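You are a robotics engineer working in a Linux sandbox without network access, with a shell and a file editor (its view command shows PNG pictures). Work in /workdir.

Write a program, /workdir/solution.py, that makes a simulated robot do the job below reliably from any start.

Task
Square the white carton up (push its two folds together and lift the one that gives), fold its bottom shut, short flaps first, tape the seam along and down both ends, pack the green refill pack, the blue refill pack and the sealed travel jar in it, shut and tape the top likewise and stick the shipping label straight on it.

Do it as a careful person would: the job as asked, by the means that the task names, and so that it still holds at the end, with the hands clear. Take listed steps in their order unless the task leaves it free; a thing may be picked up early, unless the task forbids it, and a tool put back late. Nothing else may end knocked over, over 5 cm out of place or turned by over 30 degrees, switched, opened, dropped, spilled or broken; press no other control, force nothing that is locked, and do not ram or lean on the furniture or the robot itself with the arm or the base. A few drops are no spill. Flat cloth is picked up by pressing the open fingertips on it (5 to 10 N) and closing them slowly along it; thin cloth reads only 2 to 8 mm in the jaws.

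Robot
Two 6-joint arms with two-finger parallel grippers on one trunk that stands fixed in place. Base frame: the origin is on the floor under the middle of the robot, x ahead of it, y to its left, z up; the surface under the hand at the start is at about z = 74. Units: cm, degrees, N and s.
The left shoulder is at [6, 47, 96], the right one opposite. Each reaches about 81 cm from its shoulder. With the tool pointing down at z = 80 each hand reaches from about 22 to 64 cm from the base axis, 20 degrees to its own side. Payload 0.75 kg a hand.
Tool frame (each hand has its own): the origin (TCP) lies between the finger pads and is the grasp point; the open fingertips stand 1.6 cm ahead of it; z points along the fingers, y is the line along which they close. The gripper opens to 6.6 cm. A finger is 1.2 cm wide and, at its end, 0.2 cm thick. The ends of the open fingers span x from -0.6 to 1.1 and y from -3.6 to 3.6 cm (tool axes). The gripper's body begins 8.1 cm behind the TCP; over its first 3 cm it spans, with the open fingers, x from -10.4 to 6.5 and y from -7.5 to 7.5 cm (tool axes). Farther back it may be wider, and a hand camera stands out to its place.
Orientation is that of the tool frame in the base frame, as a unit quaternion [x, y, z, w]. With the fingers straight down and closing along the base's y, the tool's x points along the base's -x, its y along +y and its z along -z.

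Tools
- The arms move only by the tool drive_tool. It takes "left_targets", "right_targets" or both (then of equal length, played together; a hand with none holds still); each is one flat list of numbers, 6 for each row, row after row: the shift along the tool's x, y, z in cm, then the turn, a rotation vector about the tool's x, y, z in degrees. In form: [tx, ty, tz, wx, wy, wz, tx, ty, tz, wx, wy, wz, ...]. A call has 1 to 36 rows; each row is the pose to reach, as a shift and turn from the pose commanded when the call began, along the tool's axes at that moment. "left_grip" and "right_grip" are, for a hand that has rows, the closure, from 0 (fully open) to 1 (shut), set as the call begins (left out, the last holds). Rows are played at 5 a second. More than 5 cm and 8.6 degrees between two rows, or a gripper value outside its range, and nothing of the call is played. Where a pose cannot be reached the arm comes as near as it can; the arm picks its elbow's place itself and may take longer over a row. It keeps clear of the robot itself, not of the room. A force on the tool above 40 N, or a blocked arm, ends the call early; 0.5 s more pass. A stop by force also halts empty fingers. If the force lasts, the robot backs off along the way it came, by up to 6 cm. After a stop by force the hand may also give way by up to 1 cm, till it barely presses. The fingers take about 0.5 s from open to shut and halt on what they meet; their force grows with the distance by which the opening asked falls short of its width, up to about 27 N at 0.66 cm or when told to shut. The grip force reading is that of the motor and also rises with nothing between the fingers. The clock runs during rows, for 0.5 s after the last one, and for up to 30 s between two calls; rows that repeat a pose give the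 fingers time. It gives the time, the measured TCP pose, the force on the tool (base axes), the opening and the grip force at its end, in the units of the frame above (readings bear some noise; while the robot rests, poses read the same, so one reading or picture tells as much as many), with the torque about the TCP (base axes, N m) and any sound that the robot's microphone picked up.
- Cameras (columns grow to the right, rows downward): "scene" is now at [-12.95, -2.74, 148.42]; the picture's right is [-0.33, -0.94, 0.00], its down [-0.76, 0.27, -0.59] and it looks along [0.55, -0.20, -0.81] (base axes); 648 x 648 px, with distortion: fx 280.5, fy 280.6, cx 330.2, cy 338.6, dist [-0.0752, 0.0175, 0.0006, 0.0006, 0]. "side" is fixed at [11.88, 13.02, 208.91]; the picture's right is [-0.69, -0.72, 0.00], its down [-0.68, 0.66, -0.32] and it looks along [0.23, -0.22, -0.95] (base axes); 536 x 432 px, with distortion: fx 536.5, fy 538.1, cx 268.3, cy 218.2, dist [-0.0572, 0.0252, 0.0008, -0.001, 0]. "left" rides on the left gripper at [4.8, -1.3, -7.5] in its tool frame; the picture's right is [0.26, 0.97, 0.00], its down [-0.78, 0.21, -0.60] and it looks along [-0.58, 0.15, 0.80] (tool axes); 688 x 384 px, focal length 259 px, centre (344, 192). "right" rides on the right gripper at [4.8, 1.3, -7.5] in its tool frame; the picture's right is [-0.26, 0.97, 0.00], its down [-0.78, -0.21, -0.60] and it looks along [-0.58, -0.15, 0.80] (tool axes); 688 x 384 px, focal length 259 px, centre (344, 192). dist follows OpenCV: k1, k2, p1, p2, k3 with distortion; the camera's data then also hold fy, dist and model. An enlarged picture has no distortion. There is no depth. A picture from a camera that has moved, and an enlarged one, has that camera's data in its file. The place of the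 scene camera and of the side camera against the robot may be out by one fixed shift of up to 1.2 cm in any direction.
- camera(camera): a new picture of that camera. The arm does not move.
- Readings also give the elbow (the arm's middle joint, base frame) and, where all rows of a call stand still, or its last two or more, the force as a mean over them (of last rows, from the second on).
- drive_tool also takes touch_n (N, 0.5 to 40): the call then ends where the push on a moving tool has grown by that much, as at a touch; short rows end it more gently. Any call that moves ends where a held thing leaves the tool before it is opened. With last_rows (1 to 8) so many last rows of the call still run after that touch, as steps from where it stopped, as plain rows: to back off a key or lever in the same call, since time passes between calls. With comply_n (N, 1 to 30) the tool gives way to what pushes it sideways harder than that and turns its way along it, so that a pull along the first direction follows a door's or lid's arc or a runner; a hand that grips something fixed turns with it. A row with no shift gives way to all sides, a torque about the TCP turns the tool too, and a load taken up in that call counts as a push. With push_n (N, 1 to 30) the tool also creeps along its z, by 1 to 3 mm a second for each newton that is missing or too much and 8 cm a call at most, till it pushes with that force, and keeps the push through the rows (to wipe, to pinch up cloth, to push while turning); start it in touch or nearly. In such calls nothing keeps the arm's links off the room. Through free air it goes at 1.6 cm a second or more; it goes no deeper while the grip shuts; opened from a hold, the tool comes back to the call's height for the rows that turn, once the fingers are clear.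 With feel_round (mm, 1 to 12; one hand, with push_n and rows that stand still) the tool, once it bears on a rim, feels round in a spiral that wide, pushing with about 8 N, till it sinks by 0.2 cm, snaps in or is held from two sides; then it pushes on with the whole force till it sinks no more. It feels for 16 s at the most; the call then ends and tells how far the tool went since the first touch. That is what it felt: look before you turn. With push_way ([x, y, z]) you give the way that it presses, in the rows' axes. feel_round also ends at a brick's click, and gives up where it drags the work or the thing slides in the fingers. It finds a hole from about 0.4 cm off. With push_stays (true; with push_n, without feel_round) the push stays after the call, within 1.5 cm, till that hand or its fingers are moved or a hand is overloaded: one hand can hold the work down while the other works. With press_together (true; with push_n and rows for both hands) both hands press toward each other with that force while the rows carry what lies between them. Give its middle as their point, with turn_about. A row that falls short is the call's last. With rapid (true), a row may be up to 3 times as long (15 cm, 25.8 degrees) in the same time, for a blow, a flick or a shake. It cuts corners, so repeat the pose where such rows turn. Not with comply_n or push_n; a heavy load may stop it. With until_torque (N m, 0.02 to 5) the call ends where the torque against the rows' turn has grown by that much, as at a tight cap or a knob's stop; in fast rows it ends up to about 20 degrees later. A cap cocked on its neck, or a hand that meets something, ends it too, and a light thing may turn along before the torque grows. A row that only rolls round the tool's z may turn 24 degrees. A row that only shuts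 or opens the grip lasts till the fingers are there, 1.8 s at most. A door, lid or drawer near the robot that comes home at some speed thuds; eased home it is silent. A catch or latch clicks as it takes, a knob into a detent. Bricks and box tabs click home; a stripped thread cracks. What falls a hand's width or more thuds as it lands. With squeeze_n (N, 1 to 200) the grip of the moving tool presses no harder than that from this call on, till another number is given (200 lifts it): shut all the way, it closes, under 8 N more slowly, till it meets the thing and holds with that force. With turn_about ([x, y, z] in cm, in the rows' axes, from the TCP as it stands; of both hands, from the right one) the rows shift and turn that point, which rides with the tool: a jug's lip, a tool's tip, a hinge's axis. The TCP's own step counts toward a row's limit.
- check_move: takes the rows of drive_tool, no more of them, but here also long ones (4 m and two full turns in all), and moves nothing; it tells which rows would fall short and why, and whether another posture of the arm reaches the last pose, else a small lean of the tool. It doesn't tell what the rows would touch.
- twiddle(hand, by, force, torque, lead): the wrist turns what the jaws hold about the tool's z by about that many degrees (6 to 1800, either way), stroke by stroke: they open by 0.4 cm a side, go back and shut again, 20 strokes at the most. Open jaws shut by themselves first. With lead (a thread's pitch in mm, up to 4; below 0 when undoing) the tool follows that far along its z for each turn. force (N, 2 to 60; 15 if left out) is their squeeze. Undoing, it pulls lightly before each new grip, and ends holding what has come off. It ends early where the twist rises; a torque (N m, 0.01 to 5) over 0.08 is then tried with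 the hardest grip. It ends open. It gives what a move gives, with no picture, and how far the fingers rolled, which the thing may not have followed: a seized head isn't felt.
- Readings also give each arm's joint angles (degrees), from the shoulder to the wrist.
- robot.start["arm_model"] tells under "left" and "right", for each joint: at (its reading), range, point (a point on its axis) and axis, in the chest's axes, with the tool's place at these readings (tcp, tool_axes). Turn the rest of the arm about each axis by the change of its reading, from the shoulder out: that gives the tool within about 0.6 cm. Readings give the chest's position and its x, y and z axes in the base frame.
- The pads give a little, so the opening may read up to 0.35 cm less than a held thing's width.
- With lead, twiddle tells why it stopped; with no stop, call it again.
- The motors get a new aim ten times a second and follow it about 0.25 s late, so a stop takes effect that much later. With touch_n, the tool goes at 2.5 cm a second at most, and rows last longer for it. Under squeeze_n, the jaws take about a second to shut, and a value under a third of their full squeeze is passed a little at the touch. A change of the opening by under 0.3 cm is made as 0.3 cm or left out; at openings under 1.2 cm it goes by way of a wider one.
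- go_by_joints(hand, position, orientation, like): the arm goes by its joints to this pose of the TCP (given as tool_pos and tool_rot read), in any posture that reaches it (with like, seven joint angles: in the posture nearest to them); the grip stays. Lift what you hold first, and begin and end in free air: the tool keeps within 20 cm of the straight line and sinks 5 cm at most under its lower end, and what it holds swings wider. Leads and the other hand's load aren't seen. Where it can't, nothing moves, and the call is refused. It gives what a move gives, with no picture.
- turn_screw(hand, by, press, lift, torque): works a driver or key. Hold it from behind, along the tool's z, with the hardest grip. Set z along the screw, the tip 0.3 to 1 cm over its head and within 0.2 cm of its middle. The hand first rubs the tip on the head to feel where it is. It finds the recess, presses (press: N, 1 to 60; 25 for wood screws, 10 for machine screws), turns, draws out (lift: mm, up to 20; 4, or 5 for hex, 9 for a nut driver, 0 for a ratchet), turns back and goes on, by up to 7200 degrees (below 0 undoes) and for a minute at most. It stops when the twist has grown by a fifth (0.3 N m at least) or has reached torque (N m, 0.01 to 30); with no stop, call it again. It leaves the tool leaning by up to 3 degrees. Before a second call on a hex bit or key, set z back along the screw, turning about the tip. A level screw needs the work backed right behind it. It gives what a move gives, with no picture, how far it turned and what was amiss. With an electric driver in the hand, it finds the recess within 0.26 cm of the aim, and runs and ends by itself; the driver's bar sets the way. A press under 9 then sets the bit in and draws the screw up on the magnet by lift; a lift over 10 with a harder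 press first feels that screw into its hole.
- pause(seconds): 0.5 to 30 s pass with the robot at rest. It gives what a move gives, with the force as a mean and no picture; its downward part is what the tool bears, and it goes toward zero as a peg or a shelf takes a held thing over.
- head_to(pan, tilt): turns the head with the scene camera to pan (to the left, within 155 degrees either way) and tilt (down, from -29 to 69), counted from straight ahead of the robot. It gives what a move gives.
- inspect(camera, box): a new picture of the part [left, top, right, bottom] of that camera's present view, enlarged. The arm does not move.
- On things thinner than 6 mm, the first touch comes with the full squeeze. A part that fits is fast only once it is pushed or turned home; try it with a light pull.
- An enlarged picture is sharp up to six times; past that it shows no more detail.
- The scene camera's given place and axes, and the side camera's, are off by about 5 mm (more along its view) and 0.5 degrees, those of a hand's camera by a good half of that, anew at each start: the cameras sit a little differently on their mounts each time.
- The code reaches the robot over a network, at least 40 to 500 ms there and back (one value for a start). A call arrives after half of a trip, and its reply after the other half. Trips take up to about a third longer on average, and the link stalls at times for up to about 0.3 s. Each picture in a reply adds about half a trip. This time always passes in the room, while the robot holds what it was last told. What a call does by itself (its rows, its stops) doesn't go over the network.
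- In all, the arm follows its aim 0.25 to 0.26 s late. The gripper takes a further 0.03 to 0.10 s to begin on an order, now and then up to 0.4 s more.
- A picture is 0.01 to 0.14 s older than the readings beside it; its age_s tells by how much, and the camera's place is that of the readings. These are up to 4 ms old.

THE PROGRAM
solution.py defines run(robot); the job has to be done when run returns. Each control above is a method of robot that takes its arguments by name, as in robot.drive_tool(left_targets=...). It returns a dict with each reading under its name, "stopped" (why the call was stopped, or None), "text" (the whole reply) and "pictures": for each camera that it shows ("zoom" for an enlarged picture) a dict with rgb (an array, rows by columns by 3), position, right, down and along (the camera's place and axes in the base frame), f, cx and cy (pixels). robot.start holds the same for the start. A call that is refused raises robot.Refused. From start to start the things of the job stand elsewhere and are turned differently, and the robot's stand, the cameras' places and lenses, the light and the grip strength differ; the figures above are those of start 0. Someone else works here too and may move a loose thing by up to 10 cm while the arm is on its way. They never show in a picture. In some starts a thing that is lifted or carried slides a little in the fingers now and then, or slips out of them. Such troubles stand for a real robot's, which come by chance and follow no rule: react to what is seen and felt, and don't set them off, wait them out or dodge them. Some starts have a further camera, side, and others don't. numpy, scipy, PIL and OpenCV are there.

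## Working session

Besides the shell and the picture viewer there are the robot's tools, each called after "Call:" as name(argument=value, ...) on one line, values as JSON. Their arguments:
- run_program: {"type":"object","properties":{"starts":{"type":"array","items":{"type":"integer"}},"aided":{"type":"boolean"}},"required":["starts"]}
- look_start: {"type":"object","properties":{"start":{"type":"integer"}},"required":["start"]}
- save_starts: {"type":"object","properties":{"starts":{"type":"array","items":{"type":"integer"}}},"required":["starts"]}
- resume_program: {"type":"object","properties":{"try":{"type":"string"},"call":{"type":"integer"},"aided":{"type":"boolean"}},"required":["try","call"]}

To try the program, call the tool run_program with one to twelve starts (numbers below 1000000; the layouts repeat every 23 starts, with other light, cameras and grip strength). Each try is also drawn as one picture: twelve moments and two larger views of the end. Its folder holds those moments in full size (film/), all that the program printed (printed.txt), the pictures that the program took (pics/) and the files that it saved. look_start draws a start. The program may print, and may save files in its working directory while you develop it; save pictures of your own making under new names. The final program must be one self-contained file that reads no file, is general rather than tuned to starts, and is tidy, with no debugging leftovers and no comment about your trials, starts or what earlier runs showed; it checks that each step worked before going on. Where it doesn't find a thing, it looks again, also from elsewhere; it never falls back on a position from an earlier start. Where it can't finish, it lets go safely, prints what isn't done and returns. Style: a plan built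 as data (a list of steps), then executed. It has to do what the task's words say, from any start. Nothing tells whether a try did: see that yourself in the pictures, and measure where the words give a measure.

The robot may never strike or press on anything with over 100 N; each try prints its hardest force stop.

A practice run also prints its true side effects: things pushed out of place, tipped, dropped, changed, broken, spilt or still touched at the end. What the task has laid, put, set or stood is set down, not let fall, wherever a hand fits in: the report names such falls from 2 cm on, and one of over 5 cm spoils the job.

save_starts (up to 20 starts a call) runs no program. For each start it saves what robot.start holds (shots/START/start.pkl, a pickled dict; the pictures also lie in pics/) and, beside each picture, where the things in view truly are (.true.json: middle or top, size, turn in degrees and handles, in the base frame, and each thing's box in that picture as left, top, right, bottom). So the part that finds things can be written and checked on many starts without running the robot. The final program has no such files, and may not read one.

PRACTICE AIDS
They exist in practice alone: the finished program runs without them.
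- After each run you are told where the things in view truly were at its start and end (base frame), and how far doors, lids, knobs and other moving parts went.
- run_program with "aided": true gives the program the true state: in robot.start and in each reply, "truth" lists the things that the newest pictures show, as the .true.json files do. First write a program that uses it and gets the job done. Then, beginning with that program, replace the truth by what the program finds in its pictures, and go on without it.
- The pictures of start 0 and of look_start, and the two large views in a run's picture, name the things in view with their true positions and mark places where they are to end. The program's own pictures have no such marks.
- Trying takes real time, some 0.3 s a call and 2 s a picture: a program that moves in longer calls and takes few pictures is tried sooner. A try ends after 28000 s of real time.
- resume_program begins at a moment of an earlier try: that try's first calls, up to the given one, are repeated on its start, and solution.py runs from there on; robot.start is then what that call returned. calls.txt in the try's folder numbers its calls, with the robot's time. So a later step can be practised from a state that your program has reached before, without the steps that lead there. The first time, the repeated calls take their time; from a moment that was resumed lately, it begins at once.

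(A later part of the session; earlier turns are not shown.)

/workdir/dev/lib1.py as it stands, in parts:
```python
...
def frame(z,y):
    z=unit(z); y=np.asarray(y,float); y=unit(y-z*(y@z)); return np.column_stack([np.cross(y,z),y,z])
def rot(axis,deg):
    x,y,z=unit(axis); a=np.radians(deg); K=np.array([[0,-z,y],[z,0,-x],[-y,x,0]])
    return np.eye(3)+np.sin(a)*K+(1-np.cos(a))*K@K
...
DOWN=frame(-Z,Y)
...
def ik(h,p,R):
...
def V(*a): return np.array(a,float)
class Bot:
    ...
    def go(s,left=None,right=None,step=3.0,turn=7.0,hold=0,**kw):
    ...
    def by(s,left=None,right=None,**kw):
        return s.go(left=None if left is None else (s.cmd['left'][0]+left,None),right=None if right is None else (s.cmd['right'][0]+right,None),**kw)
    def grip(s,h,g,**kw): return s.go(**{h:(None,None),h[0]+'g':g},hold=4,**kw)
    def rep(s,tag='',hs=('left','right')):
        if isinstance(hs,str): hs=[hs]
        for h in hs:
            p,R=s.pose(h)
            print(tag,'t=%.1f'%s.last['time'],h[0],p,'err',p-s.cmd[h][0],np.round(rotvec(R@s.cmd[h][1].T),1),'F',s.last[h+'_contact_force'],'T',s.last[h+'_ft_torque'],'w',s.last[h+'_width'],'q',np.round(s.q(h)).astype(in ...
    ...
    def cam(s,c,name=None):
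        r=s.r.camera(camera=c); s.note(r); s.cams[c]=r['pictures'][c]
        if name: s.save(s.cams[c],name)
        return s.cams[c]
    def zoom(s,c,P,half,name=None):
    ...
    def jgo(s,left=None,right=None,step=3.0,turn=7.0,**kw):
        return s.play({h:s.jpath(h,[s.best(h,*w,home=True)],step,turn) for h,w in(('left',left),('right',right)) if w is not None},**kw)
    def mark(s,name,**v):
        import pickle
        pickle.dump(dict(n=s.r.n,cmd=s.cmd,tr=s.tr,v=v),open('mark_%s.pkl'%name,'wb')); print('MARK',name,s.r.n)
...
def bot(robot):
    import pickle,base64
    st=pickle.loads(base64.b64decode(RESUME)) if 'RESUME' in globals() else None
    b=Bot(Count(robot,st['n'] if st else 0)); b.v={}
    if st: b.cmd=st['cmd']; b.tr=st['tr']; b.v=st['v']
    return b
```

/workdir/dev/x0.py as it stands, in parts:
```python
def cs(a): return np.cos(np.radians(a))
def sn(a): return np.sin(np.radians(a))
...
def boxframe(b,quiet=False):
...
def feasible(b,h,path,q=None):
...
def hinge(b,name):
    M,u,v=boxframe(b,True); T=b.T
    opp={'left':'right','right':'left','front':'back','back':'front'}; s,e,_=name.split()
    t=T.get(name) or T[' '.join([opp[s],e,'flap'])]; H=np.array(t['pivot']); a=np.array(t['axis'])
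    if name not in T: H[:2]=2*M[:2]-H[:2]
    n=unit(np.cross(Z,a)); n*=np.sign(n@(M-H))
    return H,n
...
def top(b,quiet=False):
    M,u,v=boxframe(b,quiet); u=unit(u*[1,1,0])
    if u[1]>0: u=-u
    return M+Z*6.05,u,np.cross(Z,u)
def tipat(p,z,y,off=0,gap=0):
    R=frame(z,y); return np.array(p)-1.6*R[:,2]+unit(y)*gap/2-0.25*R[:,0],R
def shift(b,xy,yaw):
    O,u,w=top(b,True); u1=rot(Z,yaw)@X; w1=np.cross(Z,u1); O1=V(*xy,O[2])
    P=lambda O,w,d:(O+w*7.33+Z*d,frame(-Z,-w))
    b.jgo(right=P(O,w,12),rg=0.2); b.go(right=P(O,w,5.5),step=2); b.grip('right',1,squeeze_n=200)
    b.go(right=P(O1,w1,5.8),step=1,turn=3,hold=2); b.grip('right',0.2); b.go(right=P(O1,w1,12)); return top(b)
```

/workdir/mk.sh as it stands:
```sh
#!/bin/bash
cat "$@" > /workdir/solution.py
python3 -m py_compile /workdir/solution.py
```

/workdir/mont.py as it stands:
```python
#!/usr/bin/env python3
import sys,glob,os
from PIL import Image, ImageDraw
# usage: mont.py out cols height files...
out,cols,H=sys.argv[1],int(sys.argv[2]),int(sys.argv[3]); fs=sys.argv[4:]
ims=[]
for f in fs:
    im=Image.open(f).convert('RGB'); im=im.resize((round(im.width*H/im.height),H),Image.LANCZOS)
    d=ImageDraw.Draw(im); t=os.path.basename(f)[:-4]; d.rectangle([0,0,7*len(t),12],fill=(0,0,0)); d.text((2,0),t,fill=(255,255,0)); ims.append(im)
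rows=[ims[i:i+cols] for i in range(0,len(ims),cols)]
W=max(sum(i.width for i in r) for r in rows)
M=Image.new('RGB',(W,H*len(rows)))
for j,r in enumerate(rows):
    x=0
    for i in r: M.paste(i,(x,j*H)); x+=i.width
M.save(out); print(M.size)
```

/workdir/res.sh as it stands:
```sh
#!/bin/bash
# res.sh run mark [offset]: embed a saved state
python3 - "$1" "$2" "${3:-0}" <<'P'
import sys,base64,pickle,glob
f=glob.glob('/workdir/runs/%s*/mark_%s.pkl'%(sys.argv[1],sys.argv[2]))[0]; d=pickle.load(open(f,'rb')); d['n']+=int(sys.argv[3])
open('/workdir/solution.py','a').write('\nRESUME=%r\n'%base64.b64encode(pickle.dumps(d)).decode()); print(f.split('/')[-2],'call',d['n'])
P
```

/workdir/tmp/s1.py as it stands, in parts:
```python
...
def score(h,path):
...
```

View /workdir/tmp/m.png

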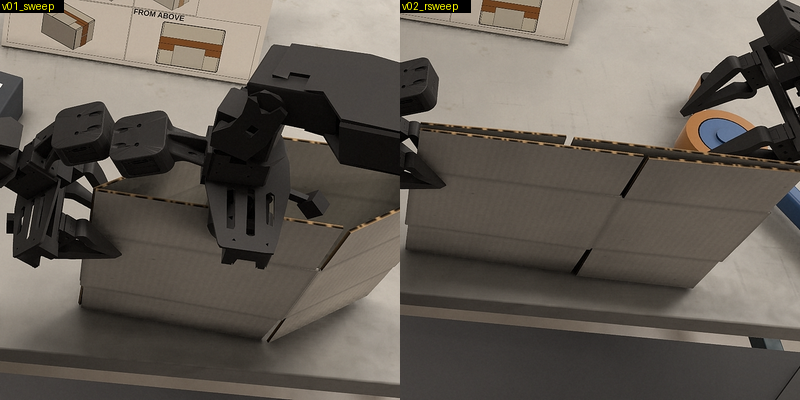

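```bash
cd /workdir; cat > tmp/s2.py <<'E'
exec(open('tmp/s1.py').read().split('import itertools')[0])
def track(h,path,sgn):
    q=[k for k in ik(h,*path[0]) if k[4]*sgn>0]
    if not q: return None
    q=q[0]; Q=[]
    for p,R in path:
        c=ik(h,p,R)
        if not c: return None
        q=min(c,key=lambda k:np.abs(k-q).sum()); Q.append(q)
    return np.array(Q)
for zt in(93.7,86.3):
 for xy,yaw in(((34,-15),-100),((37,-17),-100),((34,-15),-90),((34,-10),-100)):
  O=V(*xy,zt); u=rot(Z,yaw)@X; w=np.cross(Z,u); B=lambda a,c,d:O+u*a+w*c+Z*d
  for el,ya,lam in((38,0,40),(38,15,40),(45,15,35),(38,25,40)):
    def E(e,a,c,d,g=0,lam=0):
        R=rot(u,e*lam)@rot(Z,-ya*e)@frame(-e*u*cs(el)-Z*sn(el),-e*w); return B(e*a,c,d)-R[:,1]*g/2-1.6*R[:,2],R
    P=[E(1,15,2,5,6.6),E(1,6.5,2,-1.5,6.6),E(1,6.5,3,-1,6.6,lam/2),E(1,6.5,3,-1,6.6,lam),E(1,6.5,-2,-1,6.6,lam),E(1,6.5,-3,0,6.6,lam/2),E(1,5,4,0,0)]
    Q=track('right',P,1); print(zt,xy,yaw,el,ya,lam,Q.min(0).round(),Q.max(0).round(),'L',score('left',[E(-1,15,-2,5,6.6),E(-1,6.5,-7,-1.5)])[0]//1)
E
python3 tmp/s2.py
```

```text
93.7 (34, -15) -100 38 0 40 [  -1.  -15.  128. -109.  -47. -139.] [ 33.   4. 151.  84.  66.  69.] L 42.0
93.7 (34, -15) -100 38 15 40 [   0.  -18.  135.  -99.  -36. -156.] [ 40.  -3. 158. 115.  54.  73.] L 30.0
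93.7 (34, -15) -100 45 15 35 [   4.  -19.  131.  -23.  -20. -127.] [ 43.  -4. 153.  89.  53. -21.] L 38.0
93.7 (34, -15) -100 38 25 40 [   3.  -23.  138.  -90.  -47. -176.] [ 48.  -4. 161. 146.  44.  74.] L 14.0
93.7 (37, -17) -100 38 0 40 [  -5.  -11.  122.   57.   30. -178.] [ 23.   8. 148. 117.  69. 178.] L 37.0
93.7 (37, -17) -100 38 15 40 [  -4.  -14.  130. -103.  -38. -152.] [ 29.   1. 155. 106.  57.  72.] L 35.0
93.7 (37, -17) -100 45 15 35 [  -1.  -16.  127. -120.  -35. -126.] [ 33.  -0. 151.  84.  56.  91.] L 40.0
93.7 (37, -17) -100 38 25 40 [  -2.  -17.  135.  -95.  -47. -167.] [ 35.  -1. 159. 131.  48.  75.] L 20.0
93.7 (34, -15) -90 38 0 40 [   0.  -10.  116.   55.   36. -177.] [  23.   10.  146.  105.   73. -112.] L 37.0
93.7 (34, -15) -90 38 15 40 [  -1.  -12.  125.   60.   33. -149.] [ 26.   3. 154. 138.  62. 168.] L 13.0
93.7 (34, -15) -90 45 15 35 [   3.  -14.  122.   51.   24. -177.] [ 31.   2. 150. 132.  61. 176.] L 28.0
93.7 (34, -15) -90 38 25 40 [   0.  -15.  131.   62.   28. -160.] [ 31.  -0. 158. 159.  53. 159.] L 11.0
93.7 (34, -10) -100 38 0 40 [   9.   -9.  124. -107.  -41. -137.] [ 44.   6. 145.  89.  58.  73.] L 49.0
93.7 (34, -10) -100 38 15 40 [  12.  -16.  130.  -96.  -35. -164.] [ 51.   0. 151. 130.  44.  77.] L 33.0
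93.7 (34, -10) -100 45 15 35 [  16.  -16.  126.    4.  -21. -125.] [ 53.  -0. 146.  94.  44. -43.] L 37.0
93.7 (34, -10) -100 38 25 40 [  17.  -21.  133.  -12.  -48. -117.] [ 58.   1. 153. 102.  33. -12.] L 16.0
86.3 (34, -15) -100 38 0 40 [  -1.    1.  131.   66.   35. -171.] [ 33.  16. 155. 152.  58. 151.] L 35.0
86.3 (34, -15) -100 38 15 40 [   0.   -6.  139.   76.   33. -144.] [ 40.  13. 160. 176.  61. 176.] L 28.0
86.3 (34, -15) -100 45 15 35 [   4.   -8.  136.  -90.  -42. -172.] [ 43.   8. 157. 132.  43.  61.] L 27.0
86.3 (34, -15) -100 38 25 40 [   3.  -11.  143.  -48.  -74. -153.] [ 48.  18. 161. 128.  39.  30.] L 14.0
86.3 (37, -17) -100 38 0 40 [  -5.    4.  126.   63.   38. -167.] [ 23.  19. 151. 140.  61. 157.] L 29.0
86.3 (37, -17) -100 38 15 40 [  -4.   -1.  135.   73.   36. -178.] [ 29.  15. 157. 163.  59. 176.] L 30.0
86.3 (37, -17) -100 45 15 35 [  -1.   -3.  132.  -97.  -41. -165.] [ 33.  11. 155. 119.  47.  63.] L 33.0
86.3 (37, -17) -100 38 25 40 [  -2.   -6.  139.   81.   28. -147.] [ 35.  19. 159. 177.  72. 172.] L 14.0
86.3 (34, -15) -90 38 0 40 [   0.    6.  122.   60.   42. -164.] [ 23.  21. 149. 127.  66. 161.] L 33.0
86.3 (34, -15) -90 38 15 40 [  -1.    3.  132.   69.   40. -179.] [ 26.  16. 156. 150.  60. 150.] L 12.0
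86.3 (34, -15) -90 45 15 35 [   3.    0.  129. -102.  -42. -160.] [ 31.  13. 154. 108.  52.  63.] L 13.0
86.3 (34, -15) -90 38 25 40 [   0.   -2.  137.   76.   32. -142.] [ 31.  19. 159. 163.  72. 177.] L -50
86.3 (34, -10) -100 38 0 40 [   9.    2.  128.  -89.  -39. -167.] [ 44.  18. 148. 115.  52.  50.] L 40.0
86.3 (34, -10) -100 38 15 40 [  12.   -5.  134.  -63.  -56. -144.] [ 51.  16. 153. 116.  39.  40.] L 33.0
86.3 (34, -10) -100 45 15 35 [  16.   -7.  130.  -87.  -39. -179.] [ 53.  11. 150. 146.  36.  65.] L 28.0
86.3 (34, -10) -100 38 25 40 [  17.  -10.  137.  -36.  -68. -157.] [ 58.  20. 153. 140.  29.  25.] L 22.0
```

```bash
cd /workdir; cat >> dev/x0.py <<'E'
def seq(b,h,paths,**kw): pass
E
cat > dev/e30.py <<'E'
def prebend(b,name,lam=50,lean=15,along=0):
    H,n=hinge(b,name); H=H-n*0.17; r=5.3
    a=np.cross(Z,n); a*=np.sign(a[0]); H=H+a*along
    def pose(al,s,r=r,down=0.5):
        d=Z*cs(al)+n*sn(al); y=n*cs(al)-Z*sn(al); z=-d*cs(lean)-np.cross(y*s,-d)*sn(lean)
        return H+d*r-z*1.6-Z*down,frame(z,y*s)
    P1=lambda s:[pose(x,s) for x in np.linspace(0,lam,5)]
    for s in(1,-1): print(s,'mount toward',-pose(0,s)[1][:,0],'axis',pose(0,s)[1][:,2],feasible(b,'right',P1(s)))
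    s=max((1,-1),key=lambda s:pose(0,s)[1][:,2]@a)
    p,R=pose(0,s,down=0); b.jgo(right=(p+Z*7,R),rg=0.2); b.go(right=(p+Z*0.5,R),step=1.5); b.grip('right',1,squeeze_n=200); boxframe(b)
    b.go(right=P1(s),step=0.8,turn=4); boxframe(b); b.zoom('scene',H,20,'bend'); b.rep('bend','right')
    b.go(right=[pose(30,s,down=0),pose(25,s,11)],step=1.5,rg=0.4)
def run(robot):
    b=bot(robot); b.cam('scene')
    b.jgo(left=(V(33,14,104),DOWN))
    shift(b,(35,-15),-100)
    prebend(b,'left bottom flap')
    O,u,w=top(b); b.mark('bent')
    def look(n): b.zoom('scene',O,20,n); return boxframe(b)
    B=lambda a,c,d:O+u*a+w*c+Z*d
    def E(e,a,c,d,g=6.6,lam=0,el=38):
        R=rot(u,e*lam)@frame(-e*u*cs(el)-Z*sn(el),-e*w)
        return B(e*a,e*c,d)-R[:,1]*g/2-1.6*R[:,2],R
    arc=lambda al,r=4.5:(10.83-r*sn(al),-0.45+r*cs(al))
    both=lambda L,**k:b.go(left=[E(-1,*x) for x in L],right=[E(1,*x) for x in L],**k)
    b.jgo(left=E(-1,17,2.5,10),right=E(1,17,2.5,10),lg=0,rg=0); both([(14,2.5,5)])
    both([(arc(al)[0],2.5,arc(al)[1]) for al in(0,25,50)],step=1); boxframe(b)
    both([(arc(al)[0],2.5,arc(al)[1]) for al in(70,90)]+[(6.5,2.5,-1.6)],step=1,hold=1); look('sweep'); b.rep('sweep')
    b.go(right=E(1,6.5,7.33-3.3,-1.6),step=0.5); b.grip('right',1,squeeze_n=200); b.rep('clamp','right'); O,u,w=top(b)
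    b.go(left=[E(-1,6.5,3,-1.2,6.6,40),E(-1,6.5,0,-1,6.6,40)],step=1,turn=5); look('l40'); b.rep('45')
    b.go(left=[E(-1,6.5,-2,-0.5,6.6,35),E(-1,6.5,-2.5,0.5,6.6,5)],step=1,turn=5); boxframe(b)
    b.go(left=E(-1,6,4,1,0),lg=1,step=2); b.go(left=E(-1,4,4,-1.2,0),hold=1); look('near'); b.rep('near')
    b.mark('near',O=O,u=u)
    b.grip('right',0); b.go(right=[E(1,6.5,4,4.5),E(1,6.5,3,4.5)],step=1.5)
    b.go(right=[E(1,6.5,7.33-5*sn(al)-6.6,5*cs(al)) for al in(0,25,50,70)]+[E(1,6,-3.3,0.3),E(1,6,-3.3,-1)],step=1,hold=1); look('far'); b.rep('far')
    zz=rot(Z,-25)@w*cs(38)-Z*sn(38)
    N=lambda c,d,a=-1:tipat(B(a,c,d),zz,rot(Z,-25)@-u)
    b.go(left=[E(-1,5,4,4,0),N(0,4),N(1.5,1)]); b.go(left=N(1.5,-1.2),step=1,hold=1); b.rep('across','left')
    b.by(right=Z*10); look('held'); b.mark('held',O=O,u=u)
E
./mk.sh dev/lib1.py dev/gun0.py dev/x0.py dev/e30.py; ./res.sh 036 stand
```

```text
036_start16 call 185
```

Call:
resume_program(try="036_start16", call=185, aided=true)

```text
start 16: the program crashed; ended at 278 s after 70 calls; force stops 0; side effects: order box right bottom is still touched; order box front bottom is still touched; picture: runs/048_start16/film.png
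truly, at the start (base frame, cm): white carton middle [40.5, -11.3, 74.2], turned -81.0 degrees; refill pack middle [32.1, 13.5, 76.0], turned -77.0 degrees; white carton inside top [35.1, -12.2, 81.8], turned -81.0 degrees; refill pack middle [44.0, 13.0, 76.0], turned -51.0 degrees; sealed travel jar middle [36.9, 30.3, 79.1], turned 163.0 degrees; shipping label middle [58.4, 15.1, 81.5], turned -108.0 degrees; white carton left bottom flap middle [30.6, -9.3, 74.8], turned to 0.0 degrees (shut 90.0, open 0.0); white carton front bottom flap middle [30.7, -12.8, 74.2], turned to 0.0 degrees (shut 90.0, open 0.0); white carton left wall middle [40.0, -7.8, 74.8], turned to 2.0 degrees (shut 90.0, open 0.0); white carton back bottom flap middle [33.0, -27.6, 75.1], turned to 0.0 degrees (shut 90.0, open 0.0); white carton back wall middle [42.8, -26.1, 75.1], turned to 178.0 degrees (shut 90.0, open 0.0); white carton left top flap middle [49.3, -6.4, 74.8], turned to 0.0 degrees (shut 90.0, open 0.0); white carton front top flap middle [50.3, -9.8, 74.2], turned to 0.0 degrees (shut 90.0, open 0.0); white carton back top flap middle [52.6, -24.6, 75.1], turned to 0.0 degrees (shut 90.0, open 0.0)
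truly, at the end (base frame, cm): white carton middle [33.2, -41.9, 87.8], turned -40.0 degrees; refill pack middle [46.2, 30.3, 76.0], turned -90.0 degrees; white carton inside top [38.2, -36.1, 93.3], turned -40.0 degrees; refill pack middle [54.0, 30.2, 76.0], turned -90.0 degrees; sealed travel jar middle [38.9, 35.2, 79.1], turned 164.0 degrees; shipping label middle [58.4, 15.1, 81.5], turned -108.0 degrees; white carton left bottom flap middle [31.0, -30.2, 97.2], turned to 22.0 degrees (shut 90.0, open 0.0); white carton back wall middle [43.7, -30.7, 87.8], turned to 93.2 degrees (shut 90.0, open 0.0); white carton back bottom flap middle [43.9, -30.7, 97.7], turned to -2.2 degrees (shut 90.0, open 0.0); white carton left wall middle [29.9, -29.1, 88.0], turned to 86.7 degrees (shut 90.0, open 0.0); white carton right bottom flap middle [44.4, -41.1, 94.5], turned to 72.6 degrees (shut 90.0, open 0.0); white carton front bottom flap middle [33.2, -42.2, 97.7], turned to -2.8 degrees (shut 90.0, open 0.0); white carton back top flap middle [43.5, -30.6, 77.9], turned to 1.1 degrees (shut 90.0, open 0.0); white carton right wall middle [47.0, -43.5, 87.6], turned to 86.7 degrees (shut 90.0, open 0.0); white carton left top flap middle [29.8, -29.0, 78.5], turned to 0.0 degrees (shut 90.0, open 0.0); white carton front top flap middle [33.1, -41.8, 77.9], turned to 0.2 degrees (shut 90.0, open 0.0)
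truly, parts that move: white carton left bottom flap turns from 90 (shut) to 0 (open) degrees: 0 at the start, -2.5 to 47.1 on the way, 22 at the end; white carton front bottom flap turns from 90 (shut) to 0 (open) degrees: 0 at the start, -4.1 to 0.5 on the way, -2.8 at the end; white carton left wall turns from 90 (shut) to 0 (open) degrees: 2 at the start, 2 to 91.3 on the way, 86.7 at the end; white carton back bottom flap turns from 90 (shut) to 0 (open) degrees: 0 at the start, -4.2 to 0.9 on the way, -2.2 at the end; white carton back wall turns from 90 (shut) to 0 (open) degrees: 178 at the start, 88.7 to 178 on the way, 93.2 at the end; white carton left top flap turns from 90 (shut) to 0 (open) degrees: 0 at the start, 0 to 0 on the way, 0 at the end; white carton front top flap turns from 90 (shut) to 0 (open) degrees: 0 at the start, -1.5 to 6.5 on the way, 0.2 at the end; white carton back top flap turns from 90 (shut) to 0 (open) degrees: 0 at the start, 0 to 12 on the way, 1.1 at the end
 'lw': 90, 'rbf': 116, 'rw': 90}
    box [ 39.4 -29.5  87.6] u [ 0.2  -0.98  0.  ] yaw -78 v [-0. -0. -1.] {'bbf': -2, 'btf': 2, 'bw': 89, 'fbf': -4, 'ftf': 0, 'lbf': 22, 'ltf': 0, 'lw': 91, 'rbf': 100, 'rw': 91}
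45 t=261.7 l [ 33.37 -17.43  94.47] err [-0.81 -0.07 -1.36] [ 1.2  0.9 -0.5] F [-13.7, 17.4, 1.1] T [-0.12, 0.01, 0.27] w 6.58 q [ 56  56  42  59  53 -28]
45 t=261.7 r [ 41.15 -24.21  92.66] err [ 0.05 -0.52 -0.38] [-0.2  0.8 -0.9] F [-4.2, -2.3, 4.0] T [-0.07, 0.28, 0.29] w 0.0 q [  12   11  119   67   54 -115]
    box [ 39.4  -29.45  87.6 ] u [ 0.19 -0.98  0.  ] yaw -79 v [-0. -0. -1.] {'bbf': -2, 'btf': 2, 'bw': 89, 'fbf': -4, 'ftf': 0, 'lbf': 22, 'ltf': 0, 'lw': 91, 'rbf': 100, 'rw': 91}
    box [ 39.9 -31.1  87.6] u [ 0.34 -0.94  0.  ] yaw -70 v [-0. -0. -1.] {'bbf': -2, 'btf': 1, 'bw': 90, 'fbf': -2, 'ftf': 0, 'lbf': 22, 'ltf': 0, 'lw': 90, 'rbf': 67, 'rtf': 0, 'rw': 90}
near t=267.7 l [ 32.29 -19.98  92.74] err [-0.28  0.22 -1.  ] [ 0.9  0.5 -0.2] F [-10.0, 19.8, 1.2] T [-0.28, -0.06, 0.08] w 0.0 q [ 66  52  48  21  33 -27]
near t=267.7 r [ 41.09 -24.07  92.63] err [-0.01 -0.38 -0.41] [-0.4  0.5 -0.4] F [-1.7, -1.5, 2.6] T [0.19, 0.14, 0.19] w 0.0 q [  12   11  119   67   54 -116]
MARK near 248
    box [ 38.45 -36.3   87.8 ] u [ 0.77 -0.64 -0.02] yaw -40 v [-0.01  0.01 -1.  ] {'bbf': -2, 'btf': 1, 'bw': 93, 'fbf': -3, 'ftf': 0, 'lbf': 22, 'ltf': 0, 'lw': 87, 'rbf': 73, 'rw': 87}
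far t=277.2 l [ 32.34 -20.01  92.52] err [-0.23  0.19 -1.22] [ 1.2  0.4 -0.1] F [-4.6, 10.4, -0.2] T [-0.15, 0.0, -0.01] w 0.0 q [ 65  52  47  21  33 -27]
far t=277.2 r [ 38.66 -31.6   94.12] err [-0.1   0.19  0.18] [-0.  -0.4  0.9] F [0.7, 0.5, 7.9] T [-0.4, -0.04, 0.2] w 6.52 q [   0   11  116   53   76 -126]
Traceback (most recent call last):
  File "solution.py", line 346, in run
    b.go(left=[E(-1,5,4,4,0),N(0,4),N(1.5,1)]); b.go(left=N(1.5,-1.2),step=1,hold=1); b.rep('across','left')
    ~~~~^^^^^^^^^^^^^^^^^^^^^^^^^^^^^^^^^^^^^^
  File "solution.py", line 99, in go
    return s.play(paths,**kw)
           ~~~~~~^^^^^^^^^^^^
  File "solution.py", line 68, in play
    if not c: raise RuntimeError(('unreachable',h,i,p))
              ^^^^^^^^^^^^^^^^^^^^^^^^^^^^^^^^^^^^^^^^^
RuntimeError: ('unreachable', 'left', 6, array([ 34.29, -21.3 ,  99.03]))
```

```bash
cd /workdir; d=$(ls -d runs/* | tail -1); head -22 $d/printed.txt | cut -c1-250; python3 mont.py tmp/m.png 3 400 $d/v0*.png
```

```text
    box [ 35.6 -15.1  87.6] u [-0.12 -0.99 -0.  ] yaw -97 v [-0. -0. -1.] {'bbf': 1, 'btf': 0, 'bw': 101, 'fbf': 0, 'lbf': 0, 'ltf': 0, 'lw': 79, 'rbf': 0, 'rtf': 0, 'rw': 79}
1 mount toward [-0.92  0.3   0.26] axis [-0.25  0.08 -0.97] 1.381267071371667
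-1 mount toward [ 0.92 -0.3   0.26] axis [ 0.25 -0.08 -0.97] 35.90068520530538
    box [ 35.9  -14.65  87.7 ] u [-0.11 -0.99 -0.  ] yaw -96 v [-0. -0. -1.] {'bbf': 1, 'btf': 0, 'bw': 100, 'fbf': 0, 'ftf': 0, 'lbf': -2, 'ltf': 0, 'lw': 80, 'rbf': 0, 'rw': 80}
    box [ 34.75 -14.7   87.65] u [-0.08 -1.   -0.  ] yaw -95 v [-0. -0. -1.] {'bbf': 1, 'btf': 0, 'bw': 96, 'fbf': -3, 'ftf': 6, 'lbf': 47, 'ltf': 0, 'lw': 84, 'rbf': 0, 'rw': 84}
bend t=238.2 r [35.6  -8.67 97.24] err [0.57 0.03 0.04] [ 0.2  0.3 -0.8] F [4.8, 6.9, 6.9] T [-0.25, 0.27, 0.0] w 0.25 q [ 52   3 120  -2   6  80]
    box [ 34.5 -15.3  87.6] u [-0.09 -1.   -0.  ] yaw -95 v [-0. -0. -1.] {'bbf': 1, 'btf': 0, 'bw': 98, 'fbf': -2, 'ftf': 2, 'lbf': 22, 'ltf': 0, 'lw': 82, 'rbf': 0, 'rtf': 0, 'rw': 82}
MARK bent 217
    box [ 35.2  -25.35  88.05] u [ 0.28 -0.96  0.  ] yaw -74 v [-0.06 -0.02 -1.  ] {'bbf': -2, 'btf': 4, 'bw': 94, 'fbf': -1, 'ftf': -2, 'lbf': 22, 'ltf': 0, 'lw': 86, 'rbf': 61, 'rw': 86}
    box [ 36.7  -24.95  87.7 ] u [ 0.2  -0.98  0.  ] yaw -78 v [-0.03 -0.   -1.  ] {'bbf': -4, 'btf': 12, 'bw': 90, 'fbf': -1, 'ftf': -1, 'lbf': 22, 'ltf': 0, 'lw': 90, 'rbf': 102, 'rw': 90}
sweep t=252.7 l [29.32 -6.93 92.69] err [-0.1   0.12 -0.35] [ 0.7  0.2 -0.3] F [1.5, -0.7, 4.3] T [0.13, 0.12, -0.33] w 6.61 q [ 57  28  91  63  33 -84]
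sweep t=252.7 r [ 39.71 -23.51  93.37] err [0.13 0.04 0.33] [ 0.2 -0.7  0.2] F [1.1, -0.7, 11.2] T [-0.67, -0.05, 0.15] w 6.55 q [  14    8  122   68   54 -117]
clamp t=257.3 r [ 40.58 -23.4   92.92] err [-0.52  0.29 -0.12] [-0.   0.7  0.2] F [-7.6, 0.2, 5.3] T [-0.54, -0.1, -0.38] w 0.0 q [  13   10  119   67   55 -115]
    box [ 37.45 -24.65  87.9 ] u [ 0.18 -0.98  0.  ] yaw -80 v [-0.07 -0.01 -1.  ] {'bbf': -3, 'btf': 12, 'bw': 90, 'fbf': -1, 'ftf': -1, 'lbf': 22, 'ltf': 0, 'lw': 90, 'rbf': 116, 'rw': 90}
    box [ 39.4 -29.5  87.6] u [ 0.2  -0.98  0.  ] yaw -78 v [-0. -0. -1.] {'bbf': -2, 'btf': 2, 'bw': 89, 'fbf': -4, 'ftf': 0, 'lbf': 22, 'ltf': 0, 'lw': 91, 'rbf': 100, 'rw': 91}
45 t=261.7 l [ 33.37 -17.43  94.47] err [-0.81 -0.07 -1.36] [ 1.2  0.9 -0.5] F [-13.7, 17.4, 1.1] T [-0.12, 0.01, 0.27] w 6.58 q [ 56  56  42  59  53 -28]
45 t=261.7 r [ 41.15 -24.21  92.66] err [ 0.05 -0.52 -0.38] [-0.2  0.8 -0.9] F [-4.2, -2.3, 4.0] T [-0.07, 0.28, 0.29] w 0.0 q [  12   11  119   67   54 -115]
    box [ 39.4  -29.45  87.6 ] u [ 0.19 -0.98  0.  ] yaw -79 v [-0. -0. -1.] {'bbf': -2, 'btf': 2, 'bw': 89, 'fbf': -4, 'ftf': 0, 'lbf': 22, 'ltf': 0, 'lw': 91, 'rbf': 100, 'rw': 91}
    box [ 39.9 -31.1  87.6] u [ 0.34 -0.94  0.  ] yaw -70 v [-0. -0. -1.] {'bbf': -2, 'btf': 1, 'bw': 90, 'fbf': -2, 'ftf': 0, 'lbf': 22, 'ltf': 0, 'lw': 90, 'rbf': 67, 'rtf': 0, 'rw': 90}
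near t=267.7 l [ 32.29 -19.98  92.74] err [-0.28  0.22 -1.  ] [ 0.9  0.5 -0.2] F [-10.0, 19.8, 1.2] T [-0.28, -0.06, 0.08] w 0.0 q [ 66  52  48  21  33 -27]
near t=267.7 r [ 41.09 -24.07  92.63] err [-0.01 -0.38 -0.41] [-0.4  0.5 -0.4] F [-1.7, -1.5, 2.6] T [0.19, 0.14, 0.19] w 0.0 q [  12   11  119   67   54 -116]
MARK near 248
(1200, 800)
```

View /workdir/tmp/m.png

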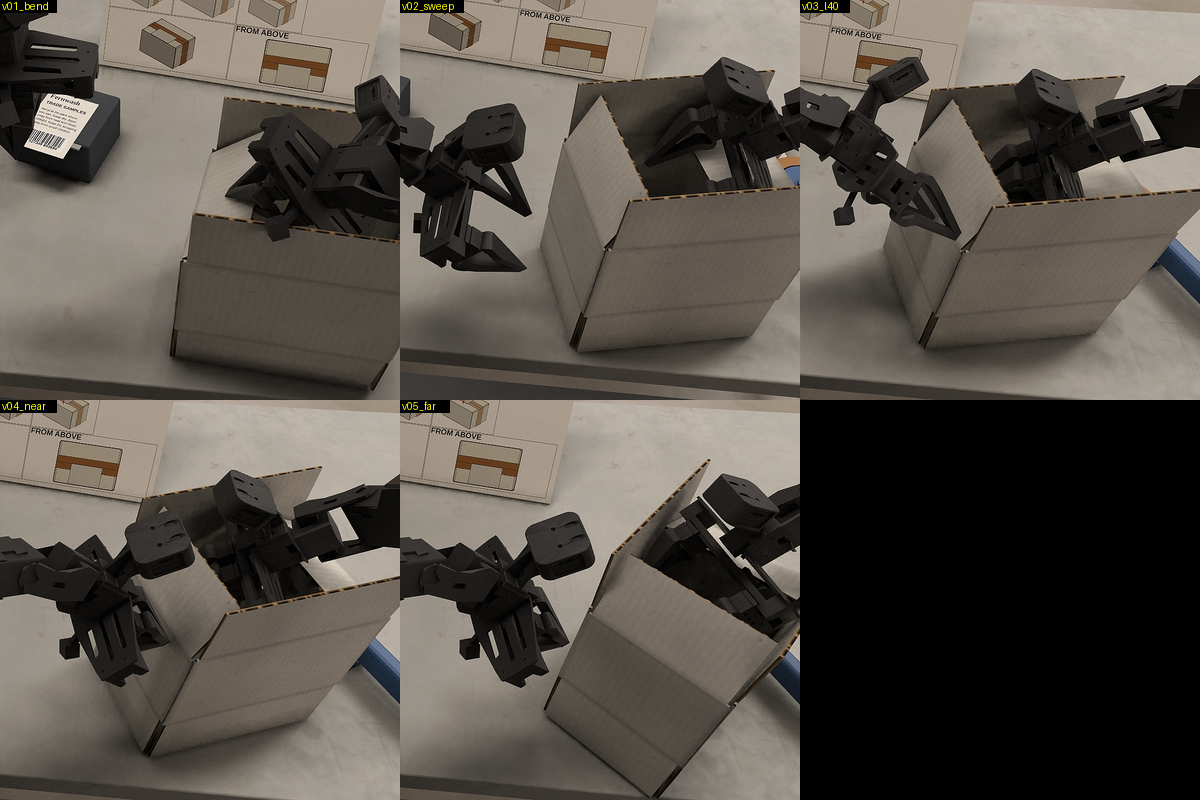

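```bash
cd /workdir; cat > dev/e31.py <<'E'
def pinchfold(b,name,lam=52,along=2.5):
    H0,n=hinge(b,name); H0=H0-n*0.17; r=5.3
    def pose(al,lam,s,gap=0,down=0.5):
        d=Z*cs(al)+n*sn(al); z=-(Z*cs(lam)+n*sn(lam)); y=n*cs(lam)-Z*sn(lam); R=frame(z,y*s)
        return H0-R[:,0]*along+d*r+y*gap/2-z*1.6-Z*down,R
    P1=lambda s:[pose(x,x,s) for x in np.linspace(0,lam,5)]
    P2=lambda s:[pose(x,l,s,3.2) for x,l in zip(np.linspace(lam+5,100,4),np.linspace(lam-5,10,4))]
    s=max((1,-1),key=lambda s:feasible(b,'right',P1(s)+P2(s))); print(name,s,'%.0f'%feasible(b,'right',P1(s)+P2(s)),'mount',-pose(0,0,s)[1][:,0])
    p,R=pose(0,0,s,down=0); b.jgo(right=(p+Z*7,R),rg=0.2); b.go(right=(p+Z*0.5,R),step=1.5); b.grip('right',1,squeeze_n=200)
    b.go(right=P1(s),step=0.8,turn=4); boxframe(b); b.zoom('scene',H0,20,'bend')
    b.go(right=P2(s),step=0.8,turn=4,rg=0.5); boxframe(b); b.rep('p2','right')
    p,R=b.cmd['right']; b.go(right=(p+Z*13-n*2,R),step=2)
def run(robot):
    b=bot(robot); b.cam('scene')
    b.jgo(left=(V(33,14,104),DOWN))
    shift(b,(35,-15),-103)
    pinchfold(b,'right bottom flap')
    O,u,w=top(b); b.mark('bent')
    def look(n): b.zoom('scene',O,20,n); return boxframe(b)
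    B=lambda a,c,d:O+u*a+w*c+Z*d
    def E(e,a,c,d,g=6.6,lam=0,el=38):
        R=rot(u,e*lam)@frame(-e*u*cs(el)-Z*sn(el),-e*w)
        return B(e*a,e*c,d)-R[:,1]*g/2-1.6*R[:,2],R
    arc=lambda al,r=4.5:(10.83-r*sn(al),-0.45+r*cs(al))
    b.jgo(left=E(-1,17,2.5,10),right=E(1,16,4,11),lg=0,rg=0)
    b.go(right=[E(1,13,4,7),E(1,7,4,4.5)]); b.go(right=E(1,6.5,4,-1.6),step=1,hold=1); boxframe(b)
    b.grip('right',1,squeeze_n=200); b.rep('clamp','right'); O,u,w=top(b)
    b.go(left=E(-1,14,3,5)); b.go(left=[E(-1,arc(al)[0],3,arc(al)[1]) for al in(0,25,50,70,90)]+[E(-1,6.5,3,-1.4)],step=1,hold=1); look('sweep'); b.rep('sweep')
    b.go(left=[E(-1,6.5,3,-1.2,6.6,40),E(-1,6.5,0,-1,6.6,40)],step=1,turn=5); look('l40'); b.rep('45')
    b.go(left=[E(-1,6.5,-2,-0.5,6.6,35),E(-1,6.5,-2.5,0.5,6.6,5)],step=1,turn=5); boxframe(b)
    b.go(left=E(-1,6,4,1,0),lg=1,step=2); b.go(left=E(-1,4,4,-1.2,0),hold=1); look('near'); b.rep('near')
    b.mark('near',O=O,u=u)
    b.grip('right',0); b.go(right=[E(1,6.5,4,4.5),E(1,6.5,3,4.5)],step=1.5)
    b.go(right=[E(1,6.5,7.33-5*sn(al)-6.6,5*cs(al)) for al in(0,25,50,70)]+[E(1,6,-3.3,0.3),E(1,6,-3.3,-1)],step=1,hold=1); look('far'); b.rep('far')
    zz=rot(Z,-25)@w*cs(38)-Z*sn(38)
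    N=lambda c,d,a=-1:tipat(B(a,c,d),zz,rot(Z,-25)@-u)
    b.go(left=[E(-1,5,4,4,0),N(0,4),N(1.5,1)]); b.go(left=N(1.5,-1.2),step=1,hold=1); b.rep('across','left')
    b.by(right=Z*10); look('held'); b.mark('held',O=O,u=u)
E
./mk.sh dev/lib1.py dev/gun0.py dev/x0.py dev/e31.py; ./res.sh 036 stand
```

```text
036_start16 call 185
```

Call:
resume_program(try="036_start16", call=185, aided=true)

```text
start 16: the program crashed; ended at 233 s after 20 calls; force stops 0; side effects: order box right bottom is still touched; picture: runs/049_start16/film.png
truly, at the start (base frame, cm): white carton middle [40.5, -11.3, 74.2], turned -81.0 degrees; refill pack middle [32.1, 13.5, 76.0], turned -77.0 degrees; white carton inside top [35.1, -12.2, 81.8], turned -81.0 degrees; refill pack middle [44.0, 13.0, 76.0], turned -51.0 degrees; sealed travel jar middle [36.9, 30.3, 79.1], turned 163.0 degrees; shipping label middle [58.4, 15.1, 81.5], turned -108.0 degrees; white carton left bottom flap middle [30.6, -9.3, 74.8], turned to 0.0 degrees (shut 90.0, open 0.0); white carton front bottom flap middle [30.7, -12.8, 74.2], turned to 0.0 degrees (shut 90.0, open 0.0); white carton left wall middle [40.0, -7.8, 74.8], turned to 2.0 degrees (shut 90.0, open 0.0); white carton back bottom flap middle [33.0, -27.6, 75.1], turned to 0.0 degrees (shut 90.0, open 0.0); white carton back wall middle [42.8, -26.1, 75.1], turned to 178.0 degrees (shut 90.0, open 0.0); white carton left top flap middle [49.3, -6.4, 74.8], turned to 0.0 degrees (shut 90.0, open 0.0); white carton front top flap middle [50.3, -9.8, 74.2], turned to 0.0 degrees (shut 90.0, open 0.0); white carton back top flap middle [52.6, -24.6, 75.1], turned to 0.0 degrees (shut 90.0, open 0.0)
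truly, at the end (base frame, cm): white carton middle [28.0, -13.2, 87.7], turned -98.0 degrees; refill pack middle [46.2, 30.3, 76.0], turned -90.0 degrees; white carton inside top [35.5, -14.3, 93.1], turned -98.0 degrees; refill pack middle [54.0, 30.2, 76.0], turned -90.0 degrees; sealed travel jar middle [38.9, 35.2, 79.1], turned 164.0 degrees; shipping label middle [58.4, 15.1, 81.5], turned -108.0 degrees; white carton right bottom flap middle [33.6, -26.5, 97.1], turned to 1.8 degrees (shut 90.0, open 0.0); white carton right wall middle [33.6, -26.6, 87.6], turned to 80.4 degrees (shut 90.0, open 0.0); white carton front bottom flap middle [28.0, -13.2, 97.5], turned to 0.5 degrees (shut 90.0, open 0.0); white carton back bottom flap middle [42.5, -17.9, 97.5], turned to 1.1 degrees (shut 90.0, open 0.0); white carton back wall middle [42.6, -17.9, 87.7], turned to 99.6 degrees (shut 90.0, open 0.0); white carton left bottom flap middle [36.9, -4.5, 97.2], turned to 0.0 degrees (shut 90.0, open 0.0); white carton right top flap middle [33.6, -26.6, 78.1], turned to -0.1 degrees (shut 90.0, open 0.0); white carton left wall middle [36.9, -4.5, 87.7], turned to 80.4 degrees (shut 90.0, open 0.0); white carton front top flap middle [28.0, -13.2, 77.8], turned to 0.7 degrees (shut 90.0, open 0.0); white carton back top flap middle [42.6, -17.9, 77.8], turned to 0.1 degrees (shut 90.0, open 0.0)
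truly, parts that move: white carton left bottom flap turns from 90 (shut) to 0 (open) degrees: 0 at the start, 0 to 0 on the way, 0 at the end; white carton front bottom flap turns from 90 (shut) to 0 (open) degrees: 0 at the start, 0 to 0.5 on the way, 0.5 at the end; white carton left wall turns from 90 (shut) to 0 (open) degrees: 2 at the start, 2 to 80.9 on the way, 80.4 at the end; white carton back bottom flap turns from 90 (shut) to 0 (open) degrees: 0 at the start, -1.1 to 1.1 on the way, 1.1 at the end; white carton back wall turns from 90 (shut) to 0 (open) degrees: 178 at the start, 99.1 to 178 on the way, 99.6 at the end; white carton left top flap turns from 90 (shut) to 0 (open) degrees: 0 at the start, 0 to 0 on the way, 0 at the end; white carton front top flap turns from 90 (shut) to 0 (open) degrees: 0 at the start, 0 to 0.7 on the way, 0.7 at the end; white carton back top flap turns from 90 (shut) to 0 (open) degrees: 0 at the start, 0 to 0.1 on the way, 0.1 at the end
    box [ 35.65 -15.25  87.6 ] u [-0.16 -0.99 -0.  ] yaw -99 v [-0. -0. -1.] {'bbf': 1, 'btf': 0, 'bw': 100, 'fbf': 0, 'lbf': 0, 'ltf': 0, 'lw': 80, 'rbf': 0, 'rtf': 0, 'rw': 80}
right bottom flap -1 -1 mount [-0.94  0.34 -0.  ]
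Traceback (most recent call last):
  File "solution.py", line 325, in run
    pinchfold(b,'right bottom flap')
    ~~~~~~~~~^^^^^^^^^^^^^^^^^^^^^^^
  File "solution.py", line 318, in pinchfold
    b.go(right=P1(s),step=0.8,turn=4); boxframe(b); b.zoom('scene',H0,20,'bend')
    ~~~~^^^^^^^^^^^^^^^^^^^^^^^^^^^^^
  File "solution.py", line 99, in go
    return s.play(paths,**kw)
           ~~~~~~^^^^^^^^^^^^
  File "solution.py", line 70, in play
    if margin(q)<0: raise RuntimeError(('limit',h,i,q))
                    ^^^^^^^^^^^^^^^^^^^^^^^^^^^^^^^^^^^
RuntimeError: ('limit', 'right', 17, array([  51.81,   38.2 ,   64.35,  -17.96,  126.61, -112.46]))
```

```bash
cd /workdir; d=$(ls -d runs/* | tail -1); head -16 $d/printed.txt | cut -c1-250; python3 mont.py tmp/m.png 3 400 $d/v0*.png
```

```text
    box [ 35.65 -15.25  87.6 ] u [-0.16 -0.99 -0.  ] yaw -99 v [-0. -0. -1.] {'bbf': 1, 'btf': 0, 'bw': 100, 'fbf': 0, 'lbf': 0, 'ltf': 0, 'lw': 80, 'rbf': 0, 'rtf': 0, 'rw': 80}
right bottom flap -1 -1 mount [-0.94  0.34 -0.  ]
Traceback (most recent call last):
  File "solution.py", line 325, in run
    pinchfold(b,'right bottom flap')
    ~~~~~~~~~^^^^^^^^^^^^^^^^^^^^^^^
  File "solution.py", line 318, in pinchfold
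    b.go(right=P1(s),step=0.8,turn=4); boxframe(b); b.zoom('scene',H0,20,'bend')
    ~~~~^^^^^^^^^^^^^^^^^^^^^^^^^^^^^
  File "solution.py", line 99, in go
    return s.play(paths,**kw)
  File "/workdir/mont.py", line 8, in <module>
    im=Image.open(f).convert('RGB'); im=im.resize((round(im.width*H/im.height),H),Image.LANCZOS)
       ~~~~~~~~~~^^^
FileNotFoundError: [Errno 2] No such file or directory: 'runs/049_start16/v0*.png'
```

View /workdir/tmp/m.png

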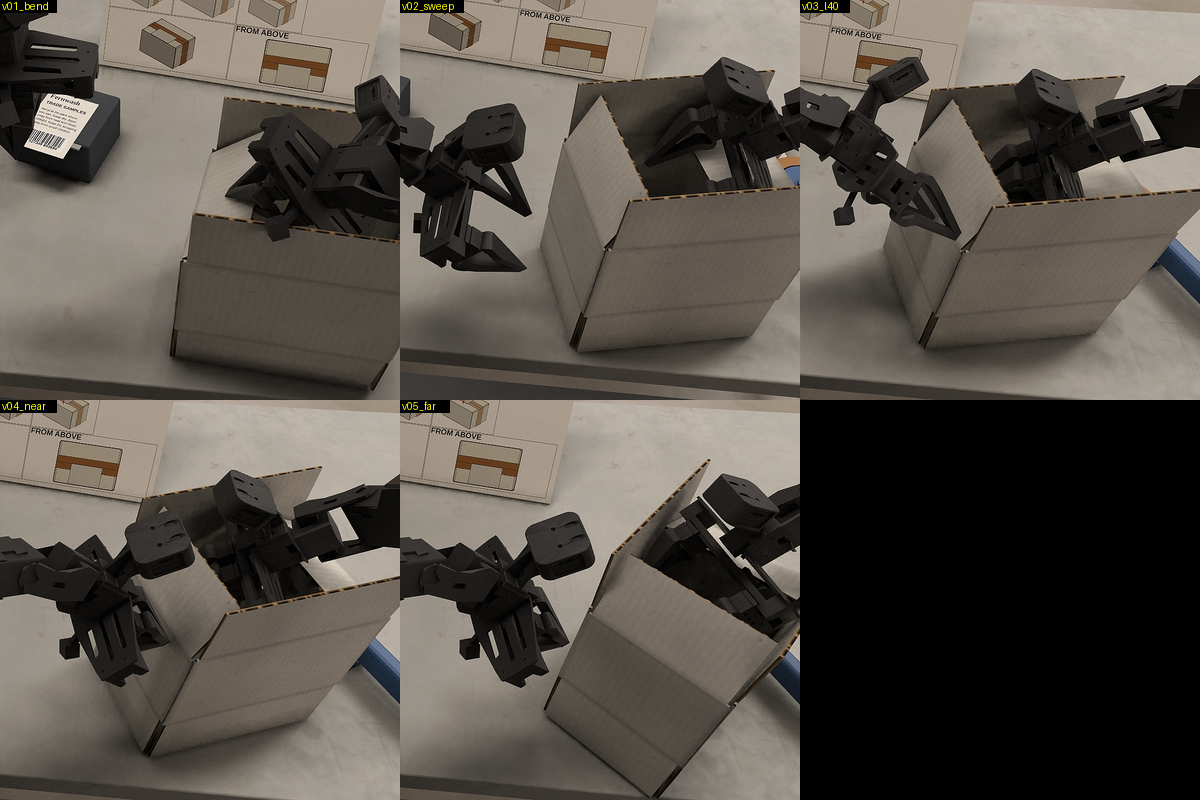

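```bash
cd /workdir; python3 - <<'E'
s=open('dev/e31.py').read()
s=s.replace("    shift(b,(35,-15),-103)\n","").replace("lam=52","lam=48")
s=s.replace("b.rep('clamp','right'); O,u,w=top(b)\n","""b.rep('clamp','right'); O,u,w=top(b)
    p,R=b.cmd['right']; Q=rot(Z,-102-np.degrees(np.arctan2(u[1],u[0]))); p1=V(34,-15,O[2])+Q@(p-O)
    b.go(right=[(p+Z*1.2,R),(p1+Z*1.2,Q@R),(p1,Q@R)],step=1,turn=3,hold=1); O,u,w=top(b); b.mark('clamp')
""").replace("left=E(-1,17,2.5,10),right=E(1,16,4,11)","left=E(-1,20,2.5,10),right=E(1,16,4,11)")
open('dev/e31.py','w').write(s)
E
cat > last.sh <<'E'
#!/bin/bash
# last.sh lines cols height [glob]
d=$(ls -d /workdir/runs/* | tail -1); head -${1:-0} $d/printed.txt | cut -c1-250
rm -f /workdir/tmp/m.png; [ -n "$2" ] && python3 /workdir/mont.py /workdir/tmp/m.png $2 $3 $d/${4:-v*}.png
E
chmod +x last.sh; ./mk.sh dev/lib1.py dev/gun0.py dev/x0.py dev/e31.py; ./res.sh 036 stand
```

```text
036_start16 call 185
```

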